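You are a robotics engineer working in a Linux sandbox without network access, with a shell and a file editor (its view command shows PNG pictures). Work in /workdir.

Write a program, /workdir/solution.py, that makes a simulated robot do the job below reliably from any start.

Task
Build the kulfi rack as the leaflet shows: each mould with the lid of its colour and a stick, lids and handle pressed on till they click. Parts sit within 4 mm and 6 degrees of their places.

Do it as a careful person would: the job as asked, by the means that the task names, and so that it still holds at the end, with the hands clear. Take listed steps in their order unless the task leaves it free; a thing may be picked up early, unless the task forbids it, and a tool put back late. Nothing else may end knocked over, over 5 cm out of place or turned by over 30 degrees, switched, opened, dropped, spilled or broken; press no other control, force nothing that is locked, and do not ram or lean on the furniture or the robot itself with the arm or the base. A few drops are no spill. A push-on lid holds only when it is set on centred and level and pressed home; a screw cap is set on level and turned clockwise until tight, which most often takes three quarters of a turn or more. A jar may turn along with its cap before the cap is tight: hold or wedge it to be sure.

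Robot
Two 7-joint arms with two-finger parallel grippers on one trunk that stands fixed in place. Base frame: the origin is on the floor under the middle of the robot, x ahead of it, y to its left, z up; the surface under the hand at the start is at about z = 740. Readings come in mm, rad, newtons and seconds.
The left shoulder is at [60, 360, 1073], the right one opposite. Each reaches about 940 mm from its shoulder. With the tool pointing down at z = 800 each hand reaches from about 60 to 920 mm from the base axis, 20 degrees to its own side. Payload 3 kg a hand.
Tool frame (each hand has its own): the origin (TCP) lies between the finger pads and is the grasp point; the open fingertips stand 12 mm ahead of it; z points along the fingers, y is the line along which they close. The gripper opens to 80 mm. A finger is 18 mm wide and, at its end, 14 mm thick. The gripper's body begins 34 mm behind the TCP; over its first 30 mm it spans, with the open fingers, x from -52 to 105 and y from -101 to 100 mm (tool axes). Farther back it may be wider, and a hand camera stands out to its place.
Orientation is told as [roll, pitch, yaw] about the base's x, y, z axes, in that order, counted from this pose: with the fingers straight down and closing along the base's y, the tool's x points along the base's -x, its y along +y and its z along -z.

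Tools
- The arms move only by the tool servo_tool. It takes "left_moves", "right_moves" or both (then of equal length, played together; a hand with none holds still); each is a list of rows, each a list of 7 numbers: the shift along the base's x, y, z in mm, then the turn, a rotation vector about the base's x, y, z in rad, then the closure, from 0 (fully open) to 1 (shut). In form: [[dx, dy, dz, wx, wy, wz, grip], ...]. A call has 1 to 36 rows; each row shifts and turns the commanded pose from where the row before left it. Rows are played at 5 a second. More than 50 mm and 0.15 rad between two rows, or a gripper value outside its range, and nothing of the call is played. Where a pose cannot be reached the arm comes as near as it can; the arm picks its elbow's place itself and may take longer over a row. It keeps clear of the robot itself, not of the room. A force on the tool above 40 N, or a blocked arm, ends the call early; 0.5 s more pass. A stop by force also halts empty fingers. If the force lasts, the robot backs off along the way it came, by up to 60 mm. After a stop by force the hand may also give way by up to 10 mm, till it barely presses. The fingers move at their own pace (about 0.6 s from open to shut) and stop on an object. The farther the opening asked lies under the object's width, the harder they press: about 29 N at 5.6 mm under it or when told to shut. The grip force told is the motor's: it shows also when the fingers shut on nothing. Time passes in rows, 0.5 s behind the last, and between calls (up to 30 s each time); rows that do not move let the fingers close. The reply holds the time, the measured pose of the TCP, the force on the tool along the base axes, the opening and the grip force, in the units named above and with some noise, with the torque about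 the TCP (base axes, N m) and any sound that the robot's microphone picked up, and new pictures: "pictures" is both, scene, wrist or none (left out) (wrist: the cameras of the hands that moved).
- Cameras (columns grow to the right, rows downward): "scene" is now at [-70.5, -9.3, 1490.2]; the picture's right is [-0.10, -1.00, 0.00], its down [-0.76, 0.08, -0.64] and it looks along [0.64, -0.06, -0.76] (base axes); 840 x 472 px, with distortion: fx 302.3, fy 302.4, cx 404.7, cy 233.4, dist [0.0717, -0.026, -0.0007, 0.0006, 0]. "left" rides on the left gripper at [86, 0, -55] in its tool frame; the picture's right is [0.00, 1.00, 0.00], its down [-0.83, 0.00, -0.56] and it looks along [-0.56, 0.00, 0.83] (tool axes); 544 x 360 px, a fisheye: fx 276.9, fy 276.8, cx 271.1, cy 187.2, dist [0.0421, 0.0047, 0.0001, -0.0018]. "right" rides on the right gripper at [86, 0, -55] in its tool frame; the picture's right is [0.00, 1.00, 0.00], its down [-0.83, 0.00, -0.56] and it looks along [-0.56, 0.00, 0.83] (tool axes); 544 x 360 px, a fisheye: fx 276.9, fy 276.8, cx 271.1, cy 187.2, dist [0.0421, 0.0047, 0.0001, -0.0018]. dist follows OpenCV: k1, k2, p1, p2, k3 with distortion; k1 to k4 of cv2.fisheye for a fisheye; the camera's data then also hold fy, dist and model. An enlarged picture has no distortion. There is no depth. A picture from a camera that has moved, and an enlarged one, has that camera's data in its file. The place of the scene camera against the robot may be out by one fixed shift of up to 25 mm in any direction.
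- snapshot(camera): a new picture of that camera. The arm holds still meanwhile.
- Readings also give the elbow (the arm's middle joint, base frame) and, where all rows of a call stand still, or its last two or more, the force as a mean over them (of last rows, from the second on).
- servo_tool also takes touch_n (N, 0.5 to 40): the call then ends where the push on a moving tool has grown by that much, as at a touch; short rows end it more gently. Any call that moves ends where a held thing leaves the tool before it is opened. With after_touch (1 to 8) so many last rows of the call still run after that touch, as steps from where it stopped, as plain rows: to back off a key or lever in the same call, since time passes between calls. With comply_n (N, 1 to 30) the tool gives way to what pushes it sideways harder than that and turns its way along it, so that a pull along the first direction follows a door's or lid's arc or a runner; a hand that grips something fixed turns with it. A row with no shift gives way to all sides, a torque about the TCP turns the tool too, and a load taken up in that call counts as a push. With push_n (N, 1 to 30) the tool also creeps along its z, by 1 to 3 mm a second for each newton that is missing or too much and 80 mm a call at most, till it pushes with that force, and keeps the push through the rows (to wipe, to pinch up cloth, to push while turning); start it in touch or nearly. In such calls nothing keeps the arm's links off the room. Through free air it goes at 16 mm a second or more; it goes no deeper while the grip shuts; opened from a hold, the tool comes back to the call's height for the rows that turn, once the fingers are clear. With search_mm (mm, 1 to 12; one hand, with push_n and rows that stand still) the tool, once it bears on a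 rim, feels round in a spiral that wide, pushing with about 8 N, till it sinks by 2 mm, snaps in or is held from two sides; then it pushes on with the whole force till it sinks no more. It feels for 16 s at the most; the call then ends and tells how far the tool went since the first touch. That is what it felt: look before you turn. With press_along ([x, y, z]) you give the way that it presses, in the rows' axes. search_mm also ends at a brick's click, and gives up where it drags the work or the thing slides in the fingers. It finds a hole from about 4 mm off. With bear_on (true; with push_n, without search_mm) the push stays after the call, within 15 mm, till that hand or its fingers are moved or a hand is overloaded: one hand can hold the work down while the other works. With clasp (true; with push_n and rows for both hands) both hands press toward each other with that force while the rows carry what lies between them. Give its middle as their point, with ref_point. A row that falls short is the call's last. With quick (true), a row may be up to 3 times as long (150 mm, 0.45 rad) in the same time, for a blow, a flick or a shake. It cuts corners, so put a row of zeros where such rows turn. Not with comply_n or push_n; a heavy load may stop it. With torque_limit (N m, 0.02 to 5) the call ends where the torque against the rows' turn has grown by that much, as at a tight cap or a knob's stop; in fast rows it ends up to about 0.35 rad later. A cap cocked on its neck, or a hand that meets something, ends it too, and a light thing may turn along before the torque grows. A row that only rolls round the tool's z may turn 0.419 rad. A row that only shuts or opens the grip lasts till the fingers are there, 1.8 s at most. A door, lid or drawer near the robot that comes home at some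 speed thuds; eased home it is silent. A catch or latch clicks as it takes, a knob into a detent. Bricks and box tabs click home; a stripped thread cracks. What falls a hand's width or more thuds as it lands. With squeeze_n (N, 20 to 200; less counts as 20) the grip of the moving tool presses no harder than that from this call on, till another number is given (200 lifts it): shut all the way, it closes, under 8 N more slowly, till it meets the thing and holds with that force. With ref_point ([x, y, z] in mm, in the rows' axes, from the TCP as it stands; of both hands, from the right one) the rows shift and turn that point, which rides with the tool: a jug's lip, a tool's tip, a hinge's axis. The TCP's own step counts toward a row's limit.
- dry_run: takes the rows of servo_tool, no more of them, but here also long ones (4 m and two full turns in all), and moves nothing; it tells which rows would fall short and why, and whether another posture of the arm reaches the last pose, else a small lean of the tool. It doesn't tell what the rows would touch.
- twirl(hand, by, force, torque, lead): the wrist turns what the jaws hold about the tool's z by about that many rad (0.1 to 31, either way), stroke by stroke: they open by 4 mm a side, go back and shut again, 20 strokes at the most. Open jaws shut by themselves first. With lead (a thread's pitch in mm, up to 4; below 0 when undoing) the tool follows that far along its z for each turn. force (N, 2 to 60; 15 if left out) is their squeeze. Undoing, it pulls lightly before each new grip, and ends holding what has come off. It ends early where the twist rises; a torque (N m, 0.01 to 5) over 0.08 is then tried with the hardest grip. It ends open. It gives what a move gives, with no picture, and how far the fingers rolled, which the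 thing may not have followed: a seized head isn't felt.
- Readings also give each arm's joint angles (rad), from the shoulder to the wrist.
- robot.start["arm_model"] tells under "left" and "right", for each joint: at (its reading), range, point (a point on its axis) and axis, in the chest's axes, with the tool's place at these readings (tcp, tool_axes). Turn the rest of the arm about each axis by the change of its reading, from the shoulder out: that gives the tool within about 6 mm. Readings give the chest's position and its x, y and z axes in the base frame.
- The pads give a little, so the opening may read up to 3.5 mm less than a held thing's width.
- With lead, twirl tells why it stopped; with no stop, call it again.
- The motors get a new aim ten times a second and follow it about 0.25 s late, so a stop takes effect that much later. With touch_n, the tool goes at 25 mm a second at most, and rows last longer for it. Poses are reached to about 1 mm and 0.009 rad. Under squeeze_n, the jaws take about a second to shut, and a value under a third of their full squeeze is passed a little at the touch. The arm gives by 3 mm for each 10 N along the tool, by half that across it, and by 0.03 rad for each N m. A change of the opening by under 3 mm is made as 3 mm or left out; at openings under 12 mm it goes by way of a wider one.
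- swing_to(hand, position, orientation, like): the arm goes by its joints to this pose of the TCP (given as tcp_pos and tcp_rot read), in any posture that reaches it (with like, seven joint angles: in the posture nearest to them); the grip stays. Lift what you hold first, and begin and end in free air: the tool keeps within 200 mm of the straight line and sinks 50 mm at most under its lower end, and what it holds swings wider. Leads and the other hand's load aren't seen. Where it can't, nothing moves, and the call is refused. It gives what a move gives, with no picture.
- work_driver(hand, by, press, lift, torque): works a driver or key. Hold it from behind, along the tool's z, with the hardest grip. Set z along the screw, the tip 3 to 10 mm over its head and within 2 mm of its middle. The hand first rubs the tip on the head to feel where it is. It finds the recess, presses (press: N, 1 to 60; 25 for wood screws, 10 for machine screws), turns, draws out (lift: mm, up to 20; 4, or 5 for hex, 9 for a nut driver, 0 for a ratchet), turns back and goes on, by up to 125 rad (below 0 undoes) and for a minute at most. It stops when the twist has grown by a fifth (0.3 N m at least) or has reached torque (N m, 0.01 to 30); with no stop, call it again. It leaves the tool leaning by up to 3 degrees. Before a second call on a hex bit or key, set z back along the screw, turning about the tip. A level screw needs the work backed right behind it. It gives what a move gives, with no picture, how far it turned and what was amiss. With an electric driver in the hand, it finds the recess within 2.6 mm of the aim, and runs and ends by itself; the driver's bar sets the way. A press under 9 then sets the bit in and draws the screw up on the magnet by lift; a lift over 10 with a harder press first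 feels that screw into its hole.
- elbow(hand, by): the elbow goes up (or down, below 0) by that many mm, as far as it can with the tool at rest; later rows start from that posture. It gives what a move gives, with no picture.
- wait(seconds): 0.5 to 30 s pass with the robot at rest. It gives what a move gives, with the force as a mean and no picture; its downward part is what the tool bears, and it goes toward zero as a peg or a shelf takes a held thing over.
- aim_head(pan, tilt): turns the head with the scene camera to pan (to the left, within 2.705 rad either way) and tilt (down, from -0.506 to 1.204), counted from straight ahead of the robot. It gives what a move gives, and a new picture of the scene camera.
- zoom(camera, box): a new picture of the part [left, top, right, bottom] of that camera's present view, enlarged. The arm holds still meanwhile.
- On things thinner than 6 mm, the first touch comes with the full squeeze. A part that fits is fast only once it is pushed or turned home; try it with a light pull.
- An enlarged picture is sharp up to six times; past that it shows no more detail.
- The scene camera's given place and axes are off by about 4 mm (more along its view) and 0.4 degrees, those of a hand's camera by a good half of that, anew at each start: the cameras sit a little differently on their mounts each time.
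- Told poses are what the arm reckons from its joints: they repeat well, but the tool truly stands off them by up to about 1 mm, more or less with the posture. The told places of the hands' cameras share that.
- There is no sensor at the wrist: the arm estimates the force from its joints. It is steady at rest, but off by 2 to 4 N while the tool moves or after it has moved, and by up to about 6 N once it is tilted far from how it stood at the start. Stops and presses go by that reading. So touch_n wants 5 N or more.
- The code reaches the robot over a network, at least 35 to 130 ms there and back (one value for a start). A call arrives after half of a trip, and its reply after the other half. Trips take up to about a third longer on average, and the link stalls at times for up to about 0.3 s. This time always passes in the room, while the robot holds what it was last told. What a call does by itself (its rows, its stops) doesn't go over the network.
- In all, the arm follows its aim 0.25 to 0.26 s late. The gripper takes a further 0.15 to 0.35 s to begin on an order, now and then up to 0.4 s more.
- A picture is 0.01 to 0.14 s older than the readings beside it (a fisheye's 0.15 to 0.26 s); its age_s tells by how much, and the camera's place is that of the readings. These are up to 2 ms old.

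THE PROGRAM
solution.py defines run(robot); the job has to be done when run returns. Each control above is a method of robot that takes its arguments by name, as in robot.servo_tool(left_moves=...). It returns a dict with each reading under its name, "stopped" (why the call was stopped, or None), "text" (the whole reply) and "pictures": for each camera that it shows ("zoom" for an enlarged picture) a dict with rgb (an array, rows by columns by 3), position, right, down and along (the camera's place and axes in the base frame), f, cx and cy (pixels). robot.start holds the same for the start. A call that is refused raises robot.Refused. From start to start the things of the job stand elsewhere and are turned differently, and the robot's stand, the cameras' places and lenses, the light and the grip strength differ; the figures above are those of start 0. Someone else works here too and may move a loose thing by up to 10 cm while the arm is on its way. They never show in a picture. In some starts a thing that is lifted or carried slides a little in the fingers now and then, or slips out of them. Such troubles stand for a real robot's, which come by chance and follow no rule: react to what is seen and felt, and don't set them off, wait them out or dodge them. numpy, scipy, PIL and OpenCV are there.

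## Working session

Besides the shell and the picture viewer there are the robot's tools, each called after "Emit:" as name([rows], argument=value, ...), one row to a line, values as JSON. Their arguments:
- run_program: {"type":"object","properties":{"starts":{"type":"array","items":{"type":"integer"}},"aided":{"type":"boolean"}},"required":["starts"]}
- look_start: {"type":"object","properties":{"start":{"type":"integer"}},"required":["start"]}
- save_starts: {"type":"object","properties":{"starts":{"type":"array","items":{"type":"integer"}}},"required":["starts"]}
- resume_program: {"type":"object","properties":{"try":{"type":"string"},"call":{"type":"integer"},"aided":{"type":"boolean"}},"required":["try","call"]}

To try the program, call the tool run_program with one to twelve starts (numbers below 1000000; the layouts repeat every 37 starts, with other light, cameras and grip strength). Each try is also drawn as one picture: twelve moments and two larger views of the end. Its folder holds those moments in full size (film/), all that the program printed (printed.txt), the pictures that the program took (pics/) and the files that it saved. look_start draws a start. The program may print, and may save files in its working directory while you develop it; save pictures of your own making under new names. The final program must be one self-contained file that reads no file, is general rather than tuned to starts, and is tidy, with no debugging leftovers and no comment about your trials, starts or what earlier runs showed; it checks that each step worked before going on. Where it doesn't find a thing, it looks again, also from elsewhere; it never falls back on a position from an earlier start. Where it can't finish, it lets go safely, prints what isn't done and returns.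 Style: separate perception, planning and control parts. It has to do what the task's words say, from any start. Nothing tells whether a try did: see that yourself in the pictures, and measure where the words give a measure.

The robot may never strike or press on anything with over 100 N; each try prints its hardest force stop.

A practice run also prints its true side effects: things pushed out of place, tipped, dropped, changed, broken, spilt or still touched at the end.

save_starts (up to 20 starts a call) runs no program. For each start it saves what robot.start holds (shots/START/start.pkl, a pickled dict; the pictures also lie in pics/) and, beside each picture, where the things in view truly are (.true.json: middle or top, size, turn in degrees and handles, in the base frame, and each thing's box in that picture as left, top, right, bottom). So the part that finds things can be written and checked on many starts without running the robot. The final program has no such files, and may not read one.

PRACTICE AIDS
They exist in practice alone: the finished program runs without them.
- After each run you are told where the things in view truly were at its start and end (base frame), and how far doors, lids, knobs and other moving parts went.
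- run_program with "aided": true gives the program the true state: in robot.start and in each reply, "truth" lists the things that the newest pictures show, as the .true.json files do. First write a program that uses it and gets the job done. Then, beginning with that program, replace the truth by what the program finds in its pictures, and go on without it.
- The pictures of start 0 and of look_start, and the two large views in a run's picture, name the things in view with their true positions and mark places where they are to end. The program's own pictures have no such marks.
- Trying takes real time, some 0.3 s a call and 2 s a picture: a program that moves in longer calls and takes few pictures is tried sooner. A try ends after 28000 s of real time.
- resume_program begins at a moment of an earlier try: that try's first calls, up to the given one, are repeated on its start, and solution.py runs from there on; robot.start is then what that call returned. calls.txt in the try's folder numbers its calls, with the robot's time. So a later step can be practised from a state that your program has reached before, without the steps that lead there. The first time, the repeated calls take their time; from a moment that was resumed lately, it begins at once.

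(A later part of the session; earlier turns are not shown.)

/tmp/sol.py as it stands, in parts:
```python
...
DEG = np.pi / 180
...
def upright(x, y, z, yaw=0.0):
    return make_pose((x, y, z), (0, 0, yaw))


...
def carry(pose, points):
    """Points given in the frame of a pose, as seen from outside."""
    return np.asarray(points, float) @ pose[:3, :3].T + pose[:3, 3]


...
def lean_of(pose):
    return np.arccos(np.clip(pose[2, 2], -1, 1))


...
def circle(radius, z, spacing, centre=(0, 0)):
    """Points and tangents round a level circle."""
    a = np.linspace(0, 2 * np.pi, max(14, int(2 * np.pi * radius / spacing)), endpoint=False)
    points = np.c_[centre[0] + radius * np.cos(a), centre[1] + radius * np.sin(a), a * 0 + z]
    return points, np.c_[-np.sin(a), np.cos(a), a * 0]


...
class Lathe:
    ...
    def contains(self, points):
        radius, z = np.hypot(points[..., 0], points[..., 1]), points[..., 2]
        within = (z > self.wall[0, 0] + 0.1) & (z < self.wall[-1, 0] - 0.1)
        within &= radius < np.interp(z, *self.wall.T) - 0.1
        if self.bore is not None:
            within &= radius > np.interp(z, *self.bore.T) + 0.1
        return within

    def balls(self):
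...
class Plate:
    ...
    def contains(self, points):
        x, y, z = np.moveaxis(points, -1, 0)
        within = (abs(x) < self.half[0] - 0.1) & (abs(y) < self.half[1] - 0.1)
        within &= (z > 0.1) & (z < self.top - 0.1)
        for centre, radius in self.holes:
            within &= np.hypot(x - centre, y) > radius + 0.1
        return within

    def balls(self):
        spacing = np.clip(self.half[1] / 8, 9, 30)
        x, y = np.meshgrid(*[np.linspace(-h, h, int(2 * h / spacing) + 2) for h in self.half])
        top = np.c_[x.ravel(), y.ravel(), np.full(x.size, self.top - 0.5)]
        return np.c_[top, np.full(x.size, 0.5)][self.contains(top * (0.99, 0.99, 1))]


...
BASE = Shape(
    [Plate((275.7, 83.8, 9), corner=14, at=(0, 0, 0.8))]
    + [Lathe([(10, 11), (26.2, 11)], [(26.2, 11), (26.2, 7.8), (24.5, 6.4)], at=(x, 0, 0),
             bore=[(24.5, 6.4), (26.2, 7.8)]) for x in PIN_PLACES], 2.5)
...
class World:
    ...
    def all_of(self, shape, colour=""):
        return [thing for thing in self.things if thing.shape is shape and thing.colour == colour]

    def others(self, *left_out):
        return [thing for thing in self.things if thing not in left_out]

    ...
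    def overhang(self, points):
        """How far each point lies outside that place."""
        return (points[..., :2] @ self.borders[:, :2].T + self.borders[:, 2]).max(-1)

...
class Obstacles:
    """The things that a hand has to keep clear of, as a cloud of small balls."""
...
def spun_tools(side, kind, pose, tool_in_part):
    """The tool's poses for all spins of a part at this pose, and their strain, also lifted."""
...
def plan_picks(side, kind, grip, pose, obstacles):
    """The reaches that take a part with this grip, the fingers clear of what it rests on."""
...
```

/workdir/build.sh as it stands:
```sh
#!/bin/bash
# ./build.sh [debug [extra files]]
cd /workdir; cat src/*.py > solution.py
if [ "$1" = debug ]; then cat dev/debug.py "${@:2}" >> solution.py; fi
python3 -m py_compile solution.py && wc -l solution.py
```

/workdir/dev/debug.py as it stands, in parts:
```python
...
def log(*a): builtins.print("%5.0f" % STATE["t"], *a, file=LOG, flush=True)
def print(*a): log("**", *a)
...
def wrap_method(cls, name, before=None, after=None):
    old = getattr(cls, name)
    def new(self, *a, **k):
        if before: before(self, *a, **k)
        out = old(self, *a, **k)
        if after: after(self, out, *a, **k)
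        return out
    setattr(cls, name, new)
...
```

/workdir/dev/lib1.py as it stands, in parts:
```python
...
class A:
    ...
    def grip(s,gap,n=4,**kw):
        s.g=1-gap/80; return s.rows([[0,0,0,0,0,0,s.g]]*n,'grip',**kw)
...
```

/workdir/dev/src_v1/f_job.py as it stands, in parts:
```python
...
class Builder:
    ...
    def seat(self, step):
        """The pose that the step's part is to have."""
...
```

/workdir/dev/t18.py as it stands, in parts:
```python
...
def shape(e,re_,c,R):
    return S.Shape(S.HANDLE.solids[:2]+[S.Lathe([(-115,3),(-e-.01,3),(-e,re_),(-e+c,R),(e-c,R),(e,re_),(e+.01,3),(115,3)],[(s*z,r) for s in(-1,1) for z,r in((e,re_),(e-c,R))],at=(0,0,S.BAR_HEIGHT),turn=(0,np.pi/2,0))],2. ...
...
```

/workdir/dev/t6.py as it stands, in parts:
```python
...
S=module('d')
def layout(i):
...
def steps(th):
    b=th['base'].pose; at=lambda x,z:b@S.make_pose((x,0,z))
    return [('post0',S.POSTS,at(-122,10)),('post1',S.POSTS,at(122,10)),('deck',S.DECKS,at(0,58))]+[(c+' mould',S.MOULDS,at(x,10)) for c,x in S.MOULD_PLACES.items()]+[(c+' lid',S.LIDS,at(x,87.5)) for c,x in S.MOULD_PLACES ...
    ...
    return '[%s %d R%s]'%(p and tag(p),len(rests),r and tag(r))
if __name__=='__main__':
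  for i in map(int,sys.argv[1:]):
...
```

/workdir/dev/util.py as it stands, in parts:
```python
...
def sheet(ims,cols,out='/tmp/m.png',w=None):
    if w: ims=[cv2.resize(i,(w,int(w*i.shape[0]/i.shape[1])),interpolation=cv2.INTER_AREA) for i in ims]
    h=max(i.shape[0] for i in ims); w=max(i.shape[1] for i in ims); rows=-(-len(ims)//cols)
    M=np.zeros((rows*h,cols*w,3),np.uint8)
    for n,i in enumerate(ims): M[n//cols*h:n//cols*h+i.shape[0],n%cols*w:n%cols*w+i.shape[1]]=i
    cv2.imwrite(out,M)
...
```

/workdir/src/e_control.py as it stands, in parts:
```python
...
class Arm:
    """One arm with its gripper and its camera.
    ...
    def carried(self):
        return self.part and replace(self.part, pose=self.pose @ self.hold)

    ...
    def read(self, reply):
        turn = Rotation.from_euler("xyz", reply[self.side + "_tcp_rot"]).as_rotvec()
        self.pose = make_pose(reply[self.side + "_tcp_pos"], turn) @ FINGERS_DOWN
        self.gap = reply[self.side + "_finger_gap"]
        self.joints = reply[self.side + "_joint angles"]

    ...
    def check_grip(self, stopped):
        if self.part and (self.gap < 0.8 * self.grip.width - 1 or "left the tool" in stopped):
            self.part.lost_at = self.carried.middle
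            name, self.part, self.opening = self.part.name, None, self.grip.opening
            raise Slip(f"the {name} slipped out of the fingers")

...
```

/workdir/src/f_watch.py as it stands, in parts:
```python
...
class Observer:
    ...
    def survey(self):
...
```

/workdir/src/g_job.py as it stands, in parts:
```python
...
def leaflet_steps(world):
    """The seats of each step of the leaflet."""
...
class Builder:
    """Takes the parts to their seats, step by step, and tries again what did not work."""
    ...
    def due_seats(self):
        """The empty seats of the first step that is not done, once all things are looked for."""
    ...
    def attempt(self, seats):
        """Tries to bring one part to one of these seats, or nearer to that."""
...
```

```bash
cd /workdir && python3 - <<'E'
import cv2, numpy as np
ims=[]
for s in (5,13,2,17):
    import glob
    f=sorted(glob.glob(f'runs/024_start{s}/film/*.png'))[-1]; im=cv2.imread(f); print(im.shape)
    ims.append(cv2.resize(im,(740,int(740*im.shape[0]/im.shape[1]))))
cv2.imwrite('/tmp/m.png',np.vstack([np.hstack(ims[:2]),np.hstack(ims[2:])]))
E
ls runs/024_start2/pics | tail -30 | tr '\n' ' '; sed -n '494,612p' runs/024_start2/log.txt | grep -E "fit|\*\*" | cut -c1-110 | awk '$5>"q0.3" || /\*\*/' | head -40
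```

```text
(400, 640, 3)
(400, 640, 3)
(400, 640, 3)
(400, 640, 3)
433_zoom.json 433_zoom.png 444_zoom.json 444_zoom.png 450_zoom.json 450_zoom.png 452_zoom.json 452_zoom.png 463_left.json 463_left.png 466_zoom.json 466_zoom.png 469_zoom.json 469_zoom.png 473_zoom.json 473_zoom.png 476_zoom.json 476_zoom.png 479_left.json 479_left.png 482_zoom.json 482_zoom.png 486_zoom.json 486_zoom.png 489_zoom.json 489_zoom.png 492_zoom.json 492_zoom.png 495_zoom.json 495_zoom.png   816 ** locate handle [618.1 128.7 850.9]
  824  fit186 guess handle q0.31 d [-0.1 -0.5  0. ] lean 0.2 dyaw 1.5
  824  fit187 guess handle q0.35 d [ 33.2 -37.1   0.1] lean 0.2 dyaw 3.6
  824  fit188 find handle q0.31 d [-0.3 -5.8 -0.1] lean 0.0 dyaw 3.2
  824  fit189 find handle q0.34 d [-2.4 -6.6 -0. ] lean 0.0 dyaw -3.5
  824  fit190 find handle q0.33 d [ 3.7 -8.3  0.1] lean 0.0 dyaw -1.2
  824  fit193 find handle q0.33 d [ 3.3  5.8 -0. ] lean 0.0 dyaw -5.1
  824  fit194 find handle q0.31 d [-8.7 -4.3 -0.1] lean 0.0 dyaw 2.5
  824  fit195 find handle q0.30 d [-6.6  1.2  0. ] lean 0.0 dyaw -2.8
  824  fit196 find handle q0.38 d [-6.   8.7  0. ] lean 0.0 dyaw 2.4
  824  fit200 find handle q0.33 d [ 4.6 -0.2 -0.1] lean 90.0 dyaw 0.4
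  824  fit201 find handle q0.30 d [0.9 3.7 0. ] lean 90.0 dyaw -4.2
  824  fit203 find handle q0.33 d [ 4.9 11.6  0.1] lean 90.0 dyaw 2.7
  824  fit204 find handle q0.35 d [11.2  3.3 -0. ] lean 90.0 dyaw -0.5
  824  fit206 find handle q0.34 d [  4.6 -10.3  -0.2] lean 90.0 dyaw -3.2
  824  fit207 find handle q0.30 d [  7.  -10.1   0. ] lean 90.0 dyaw -3.7
  824  fit208 find handle q0.39 d [ 0.8 -0.1 -0. ] lean 20.0 dyaw -0.6
  824  fit209 find handle q0.40 d [-0.  -4.3 -0. ] lean 20.0 dyaw 4.3
  824  fit210 find handle q0.32 d [  9.2 -10.2  -0.1] lean 20.0 dyaw -0.7
  824  fit212 find handle q0.30 d [-9.1  8.4 -0. ] lean 20.0 dyaw -3.9
  824  fit214 find handle q0.41 d [ 0.2  0.2 -0. ] lean 40.0 dyaw 4.9
  824  fit215 find handle q0.40 d [ 1.7 -1.1  0.1] lean 40.0 dyaw -2.4
  824  fit216 find handle q0.42 d [ 1.6 -9.8  0. ] lean 40.0 dyaw 2.7
  824  fit217 find handle q0.38 d [-10.2  -3.8   0. ] lean 40.0 dyaw -3.9
  824  fit218 find handle q0.32 d [3.5 9.1 0. ] lean 60.0 dyaw -2.4
  824  fit220 find handle q0.31 d [10.3 -7.8  0. ] lean 60.0 dyaw -0.6
  824  fit221 find handle q0.35 d [ 7.7 -0.1  0.1] lean 60.0 dyaw -3.2
  824  fit222 find handle q0.37 d [11.2 10.2 -0. ] lean 60.0 dyaw 1.7
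  824  fit223 find handle q0.33 d [-12.1 -10.9  -0. ] lean 60.0 dyaw -4.3
  824  fit224 find handle q0.30 d [ 0.8 -3.8 -0. ] lean 75.0 dyaw 0.4
  824  fit226 find handle q0.34 d [ 6.7 -2.9  0.1] lean 75.0 dyaw 0.6
  824  fit227 find handle q0.32 d [-5.5 -7.8  0. ] lean 75.0 dyaw 3.4
  824  fit228 find handle q0.38 d [0.6 3.6 0.1] lean 75.0 dyaw 3.4
  852  fit229 inspect handle q0.38 d [ 9.8 -0.7  0.1] lean 40.0 dyaw -4.5
  857  fit230 confirm handle q0.39 d [-0.9  0.   0.3] lean 40.0 dyaw 0.7
  857  fit231 confirm handle q0.46 d [ 1.8 -1.6 -4.6] lean 54.9 dyaw -3.4
  864  fit232 inspect handle q0.33 d [10.8  3.9 -0.1] lean 0.2 dyaw -3.4
  868  fit234 confirm handle q0.35 d [  5.7  -8.3 -15.6] lean 9.7 dyaw 2.2
  873  fit235 guess handle q0.30 d [ 10.7 -13.1   0.1] lean 0.2 dyaw -4.2
  873  fit237 find handle q0.33 d [ 1.  -8.7 -0. ] lean 0.0 dyaw -4.0
```

View /tmp/m.png

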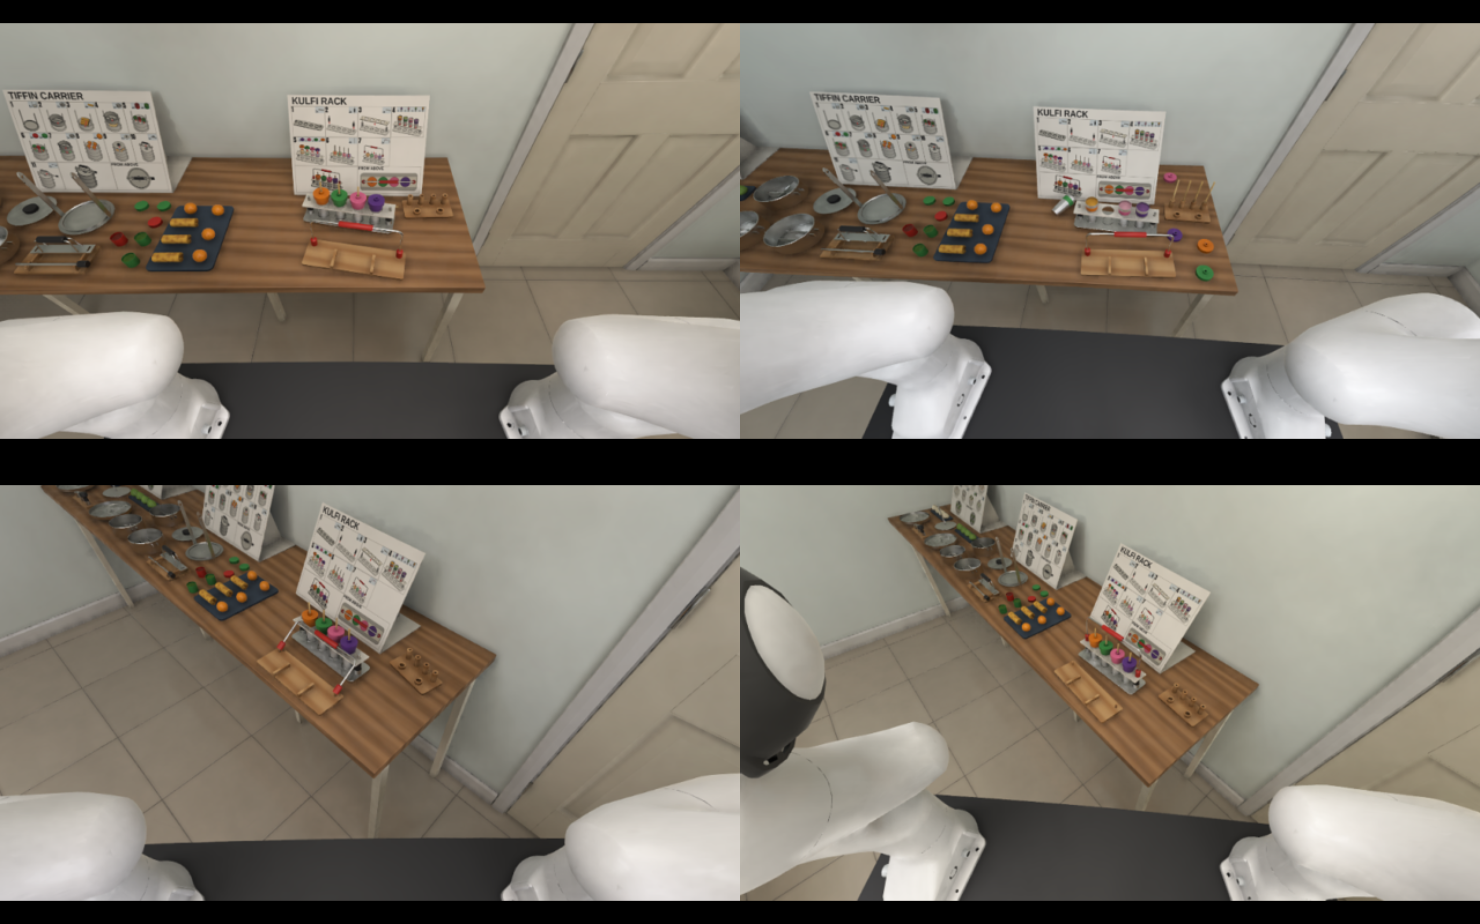

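```bash
cd /workdir && sed -n '494,612p' runs/024_start2/log.txt | grep -E "inspect|confirm|\*\*" | cut -c1-110; cd dev; N=$(sed -n '494,612p' ../runs/024_start2/log.txt | grep -E "confirm" | tail -1 | sed 's/.*fit\([0-9]*\).*/\1/'); python3 fits.py 024_start2 216 231 $N
```

```text
  816 ** locate handle [618.1 128.7 850.9]
  852  fit229 inspect handle q0.38 d [ 9.8 -0.7  0.1] lean 40.0 dyaw -4.5
  857  fit230 confirm handle q0.39 d [-0.9  0.   0.3] lean 40.0 dyaw 0.7
  857  fit231 confirm handle q0.46 d [ 1.8 -1.6 -4.6] lean 54.9 dyaw -3.4
  864  fit232 inspect handle q0.33 d [10.8  3.9 -0.1] lean 0.2 dyaw -3.4
  868  fit233 confirm handle q0.28 d [ 0.2 -4.3  0. ] lean 0.2 dyaw -1.8
  868  fit234 confirm handle q0.35 d [  5.7  -8.3 -15.6] lean 9.7 dyaw 2.2
  906  fit282 inspect handle q0.39 d [ 1.6 -1.6  0. ] lean 40.0 dyaw -2.6
  911  fit283 confirm handle q0.37 d [-0.2  0.1  0.1] lean 40.0 dyaw 0.9
  911  fit284 confirm handle q0.46 d [-0.6  0.2 -0.8] lean 55.4 dyaw -0.4
  917  fit285 inspect handle q0.42 d [-12.3 -16.7  -0. ] lean 40.0 dyaw -5.1
  922  fit286 confirm handle q0.40 d [ 1.3 -3.7 -0.1] lean 40.0 dyaw 1.7
  922  fit287 confirm handle q0.54 d [-0.2 -3.1 -8.1] lean 38.3 dyaw 2.5
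  922 ** located handle True [700.4  53.4 783.7] lean 38
  928 ** untwist left [  0.5  29.2  25.9  95.4 -14.7  58.6 -29.1]
```

View /tmp/m.png

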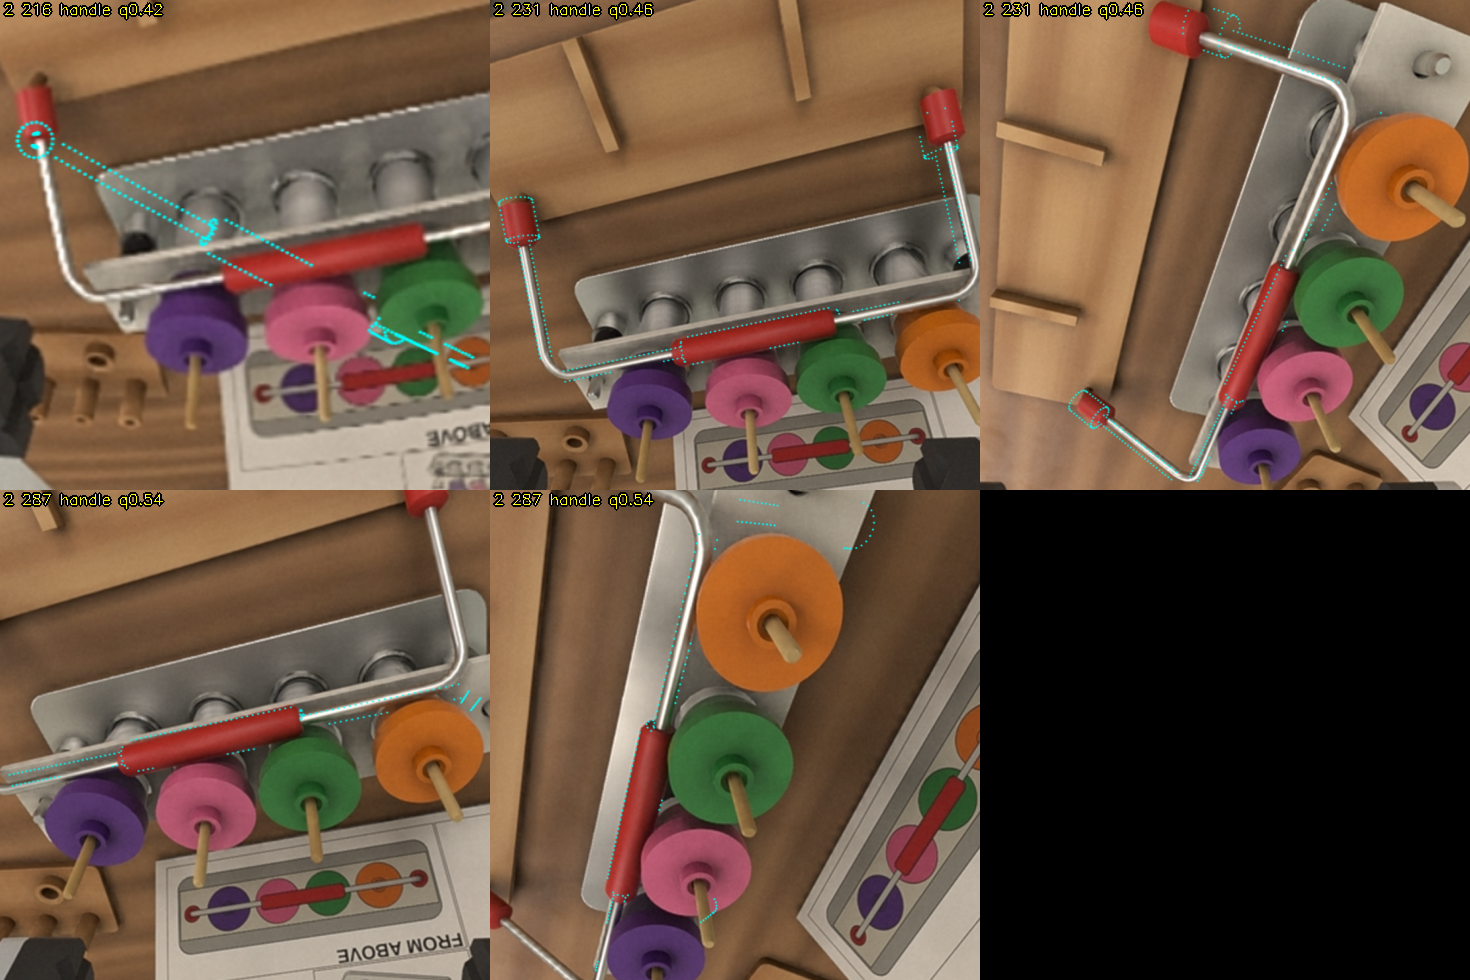

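```bash
cd /workdir && for r in runs/01[3-9]_* runs/02*; do [ -f $r/log.txt ] || continue; n=$(grep -c "left the tool" $r/log.txt); m=$(grep -c "STEP" $r/log.txt); [ $m -gt 0 ] && echo "${r#runs/} steps $m slips $n $(grep -A0 -E '\*\* located' $r/log.txt | awk -v n=$n 'n>0{ $1="";$2="";$3=""; printf "|%s", $0}' | sed 's/ True//g; s/  */ /g' | cut -c1-170)"; done | awk '$5>0; {t+=$3; s+=$5; c++} END{print c,"runs",t,"steps",s,"slips"}'
```

```text
016_start5 steps 4 slips 2 
017_start2 steps 14 slips 2 
018_start10 steps 16 slips 2 
018_start18 steps 14 slips 2 
018_start6 steps 12 slips 2 
023_start6 steps 21 slips 2 | deck [564.6 -11.5 750.9] lean 8| | green mould [791.3 93.5 757.4] lean 85| | stick [ 521. -236. 807.] lean 0| | holder [ 470.2 -264.4 763.8] lean 0| | stick [ 498.9 -26
024_start10 steps 17 slips 1 | stick [ 610.7 -396.2 808.9] lean 3
024_start13 steps 10 slips 3 | green mould [436.4 281.7 758.2] lean 85| | green mould [398.5 256.4 758.4] lean 85| | green mould [583. 167.1 758.3] lean 85
024_start17 steps 19 slips 2 | pink mould [835.4 196.4 758.1] lean 85| | stick [ 490.9 -152.1 742.5] lean 90
024_start2 steps 17 slips 1 | post [ 635.4 -143.4 780.7] lean 0| | handle [700.4 53.4 783.7] lean 38
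024_start5 steps 16 slips 2 | green lid [ 424.7 -186.9 749.5] lean 0| | stick [640.3 -67. 741.4] lean 90
42 runs 602 steps 21 slips
```

```bash
cd /workdir/dev && cat > t23.py <<'E'
# coverage of picks for dropped parts
from t6 import *
import pickle
def cases(key,n,seed=0):
    rng=np.random.default_rng(seed); out=0
    while out<n:
        i=int(rng.integers(37))
        try: W,th=layout(i)
        except KeyError: continue
        st=[s for s in steps(th)]
        if any(s[0] not in th for s in st): continue
        ks=[k for k,s in enumerate(st) if key in s[0]]; k=int(rng.choice(ks)); name,kind,goal=st[k]
        for m,kd,g in st[:k]: th[m].pose=g
        t=th[name]
        if key=='stick':   # the others are used first
            for m,kd,g in st[k+1:15]: th[m].pose=st[k][2]; k+=1
            goal=st[14][2]
        stance={'post':S.POST_LYING,'deck':S.DECK_FLAT,'mould':S.MOULD_LYING,'lid':[S.LID_FLAT,S.LID_OVERTURNED][out%2],'stick':S.STICK_LYING,'handle':S.HANDLE_LYING}[key]
        obs=S.Obstacles(W.others(t)); u=rng.uniform(); c=t.middle*(1-u)+goal[:3,3]*u
        for _ in range(300):
            p=c[:2]+rng.normal(0,50,2); pose=S.upright(*p,0,rng.uniform(0,2*np.pi))@stance.rest
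            there=S.replace(t,pose=pose); b=there.balls(); col=np.vstack([b[:,:3]+(0,0,z) for z in range(0,60,4)])
            if (obs.tree.query(b[:,:3])[0]-b[:,3]).min()>2 and not any(o.contains(col).any() for o in W.others(t)) and W.overhang(there.middle)<25: break
        else: continue
        t.pose=pose; out+=1
        yield i,W,th,t,kind,goal,obs
def best_pick(kind,t,obs):
    cand=sorted([(S.spun_tools(sd,kind,t.pose,g.pose)[0].min(),k,sd,g) for sd in S.SIDES for k,g in enumerate(kind.grips)],key=lambda c:c[:2])
    best=None
    for c,k,sd,g in cand:
        if c==np.inf or (best and (best.cost<c or best.cost<25)): break
        p=next(S.plan_picks(sd,kind,g,t.pose,obs),None)
        if p and (not best or p.cost<best.cost): best=p
    return best
if __name__=='__main__':
  for key in sys.argv[2:]:
    t0=time.time(); C=[]; bad=[]
    for i,W,th,t,kind,goal,obs in cases(key,int(sys.argv[1])):
        p=best_pick(kind,t,obs); C.append(p.cost if p else np.inf)
        if not p: 
            L=np.linalg.inv(th['base'].pose)@t.pose; m=S.carry(L,t.shape.middle); bad.append('%d(%.0f,%.0f,%.0f)'%(i,m[0],m[1],np.degrees(np.arctan2(L[1,2],L[0,2]))%180))
    C=np.array(C); print(key,'none %.2f  >60 %.2f  median %.0f'%(np.mean(C==np.inf),np.mean(C>60),np.median(C)),'%.0fs'%(time.time()-t0),' '.join(bad[:14]),flush=True)
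E
(python3 t23.py 60 post mould deck > /tmp/a.txt &  python3 t23.py 60 lid stick handle > /tmp/b.txt; wait); cat /tmp/a.txt /tmp/b.txt
```

```text
post none 0.72  >60 0.72  median inf 9s 31(164,84,34) 3(182,72,2) 9(276,135,1) 22(120,-85,127) 8(154,-7,106) 24(290,-12,176) 28(172,-105,112) 16(42,94,27) 29(-161,-71,119) 22(42,-125,164) 36(112,106,62) 8(170,81,65) 16(194,83,32) 3(44,85,124)
mould none 0.73  >60 0.73  median inf 9s 31(-237,72,64) 13(-16,-72,8) 15(-187,-50,110) 32(-16,-92,1) 1(-69,86,92) 10(94,-74,8) 7(-172,-94,167) 21(15,63,170) 20(-201,4,18) 26(-210,-55,41) 6(116,71,172) 7(-194,43,0) 7(-235,68,4) 7(-118,-75,12)
deck none 0.07  >60 0.07  median 14 85s 4(-170,-71,0) 20(121,-75,0) 30(-77,96,0) 0(108,-82,0)
lid none 0.32  >60 0.32  median 10 240s 24(-45,-66,138) 30(-94,98,7) 13(135,172,11) 25(68,-81,0) 32(-54,-69,0) 27(99,-78,156) 17(204,220,0) 33(15,63,121) 32(68,77,161) 0(96,-74,137) 17(39,76,13) 18(16,-58,162) 19(-10,-80,0) 30(78,-56,125)
stick none 0.57  >60 0.57  median inf 14s 31(144,86,12) 18(68,94,58) 36(125,109,40) 31(139,66,111) 7(62,100,171) 29(141,-8,85) 6(240,95,2) 12(134,-63,64) 14(146,62,119) 21(257,157,15) 2(103,64,15) 14(175,114,70) 21(81,-61,17) 26(103,87,5)
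handle none 0.18  >60 0.18  median 1 25s 36(-51,50,113) 7(100,47,66) 36(-148,42,127) 23(101,-45,2) 21(130,41,64) 9(-79,45,129) 22(-143,29,123) 25(117,40,165) 18(78,51,65) 28(-62,-50,65) 1(123,14,33)
```

```bash
cd /workdir/dev && cat > t24.py <<'E'
from t23 import *
key=sys.argv[1]; ims=[]
for i,W,th,t,kind,goal,obs in cases(key,int(sys.argv[2])):
    p=best_pick(kind,t,obs)
    if p: continue
    B=np.linalg.inv(th['base'].pose); im=np.full((300,500,3),255,np.uint8)
    for o in W.things:
        if o.shape in (S.WALL,S.LEAFLET_PROP): continue
        P=S.carry(B,o.points); P=P[np.argsort(P[:,2])]
        for x,y,z in P:
            if z<135: cv2.circle(im,(int(250+x*.65),int(160-y*.65)),2,(0,0,255) if o is t else (int(220-z*1.6),)*3,-1)
    cv2.putText(im,str(i),(3,14),0,0.5,(0,0,0),1); ims.append(im)
    if len(ims)==12: break
sheet(ims,3)
E
python3 t24.py post 30
```

```text
(no output)
```

View /tmp/m.png

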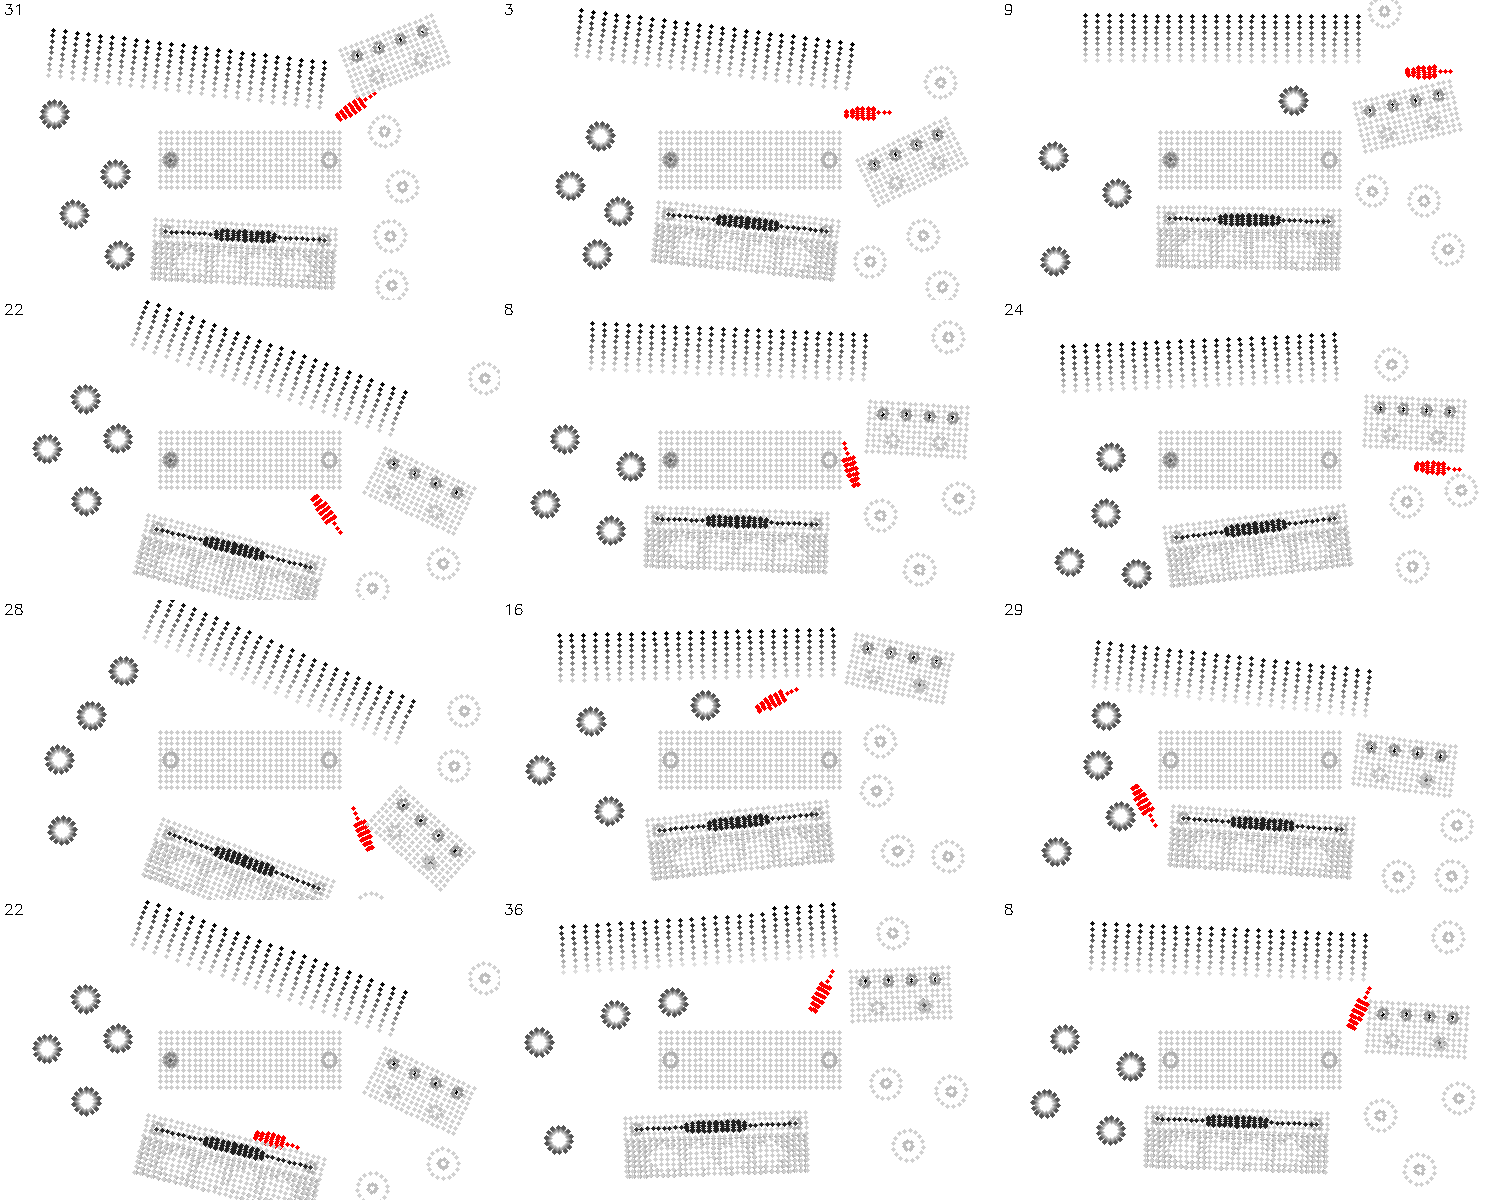

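```bash
cd /workdir/dev && cat > x_drop.py <<'E'


# ---- practice only: drops on purpose, to test the recovery
RNG = np.random.default_rng(int(time.time() * 1000) % 2 ** 31)
CHANCE = {"post": .4, "deck": .3, "mould": .45, "lid": .45, "stick": .45, "handle": .6}
DROP = {"left": None, "count": Counter()}
def _armed(self, out, thing, grip, spin):
    DROP["left"] = None
    if RNG.uniform() < CHANCE[thing.name.split()[-1]] and DROP["count"][thing] < 1:
        DROP["left"] = RNG.uniform()
wrap_method(Arm, "grasp", after=_armed)
_play = Arm.play
def play(self, poses, **options):
    if self.part and DROP["left"] is not None and not options and len(poses) > 3:
        first = self.way_out is not None
        if first and DROP["left"] > .25: return _play(self, poses, **options)
        k = int(len(poses) * (.5 + 2 * DROP["left"] if first else (DROP["left"] - .25) / .75))
        DROP["left"] = None; DROP["count"][self.part] += 1; thing = self.part
        poses = poses[:k + 3]
        if len(poses) > 30: _play(self, poses[:-30]); poses = poses[-30:]
        rows = self.rows(poses)
        for r in rows[self.side + "_moves"][-4:]: r[6] = 1 - (self.grip.width + 5) / 80
        self.read(self.robot.servo_tool(**rows)); self.aim = self.pose
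        self.robot.wait(seconds=1)
        self.read(self.robot.servo_tool(**self.rows([self.aim] * 3)))
        log("** DROPPED", thing.name, self.carried.middle, "gap", self.gap)
        self.check_grip("")
        return _play(self, [poses[-1]])
    return _play(self, poses, **options)
Arm.play = play
def _where(self, out, t, e):
    key = t.name.split()[-1]; B = np.linalg.inv(self.world.all_of(BASE)[0].pose)
    T = [u for u in STATE["truth"] if u["name"].endswith(key) and t.colour in u["name"]]
    u = min(T, key=lambda u: np.linalg.norm(u["centre"] - t.middle)) if T else None
    L = B @ t.pose
    log("** LANDED", t.name, out, carry(B, t.middle), "lean %.0f" % (lean_of(t.pose) / DEG), "dir %.0f" % (np.degrees(np.arctan2(L[1, 2], L[0, 2])) % 180), *(("TRUE", carry(B, u["centre"]), u["tilt"]) if u else ()))
    WORLDS.append([(o.name, o.pose) for o in self.world.things] + [self.world.things.index(t)])
    pickle.dump(WORLDS, open("worlds.pkl", "wb"))
WORLDS = []
wrap_method(Observer, "locate", after=_where)
def build(self):
    STATE.update(world=self.world, builder=self)
    self.observer.survey()
    self.steps = leaflet_steps(self.world)
    while seats := self.due_seats():
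        live = [seat for seat in seats if seat.patience > 0 and seat.ready]
        if not live:
            log("** SKIP", [s.name for s in seats])
            self.steps = [[s for s in step if s not in seats] for step in self.steps]
            continue
        self.attempt(live)
Builder.build = build
_choose = Builder.choose
def choose(self, seats):
    try: return _choose(self, seats)
    except Setback:
        for s in seats: s.patience = 0
        raise
Builder.choose = choose
_run2 = run
def run(robot):
    builtins_print, builtins.print = builtins.print, (lambda *a, **k: builtins_print(*a, **k) if "file" in k else None)
    _run2(robot)
    builtins.print = builtins_print
E
cd /workdir; ./build.sh debug dev/x_drop.py
```

```text
2391 solution.py
```

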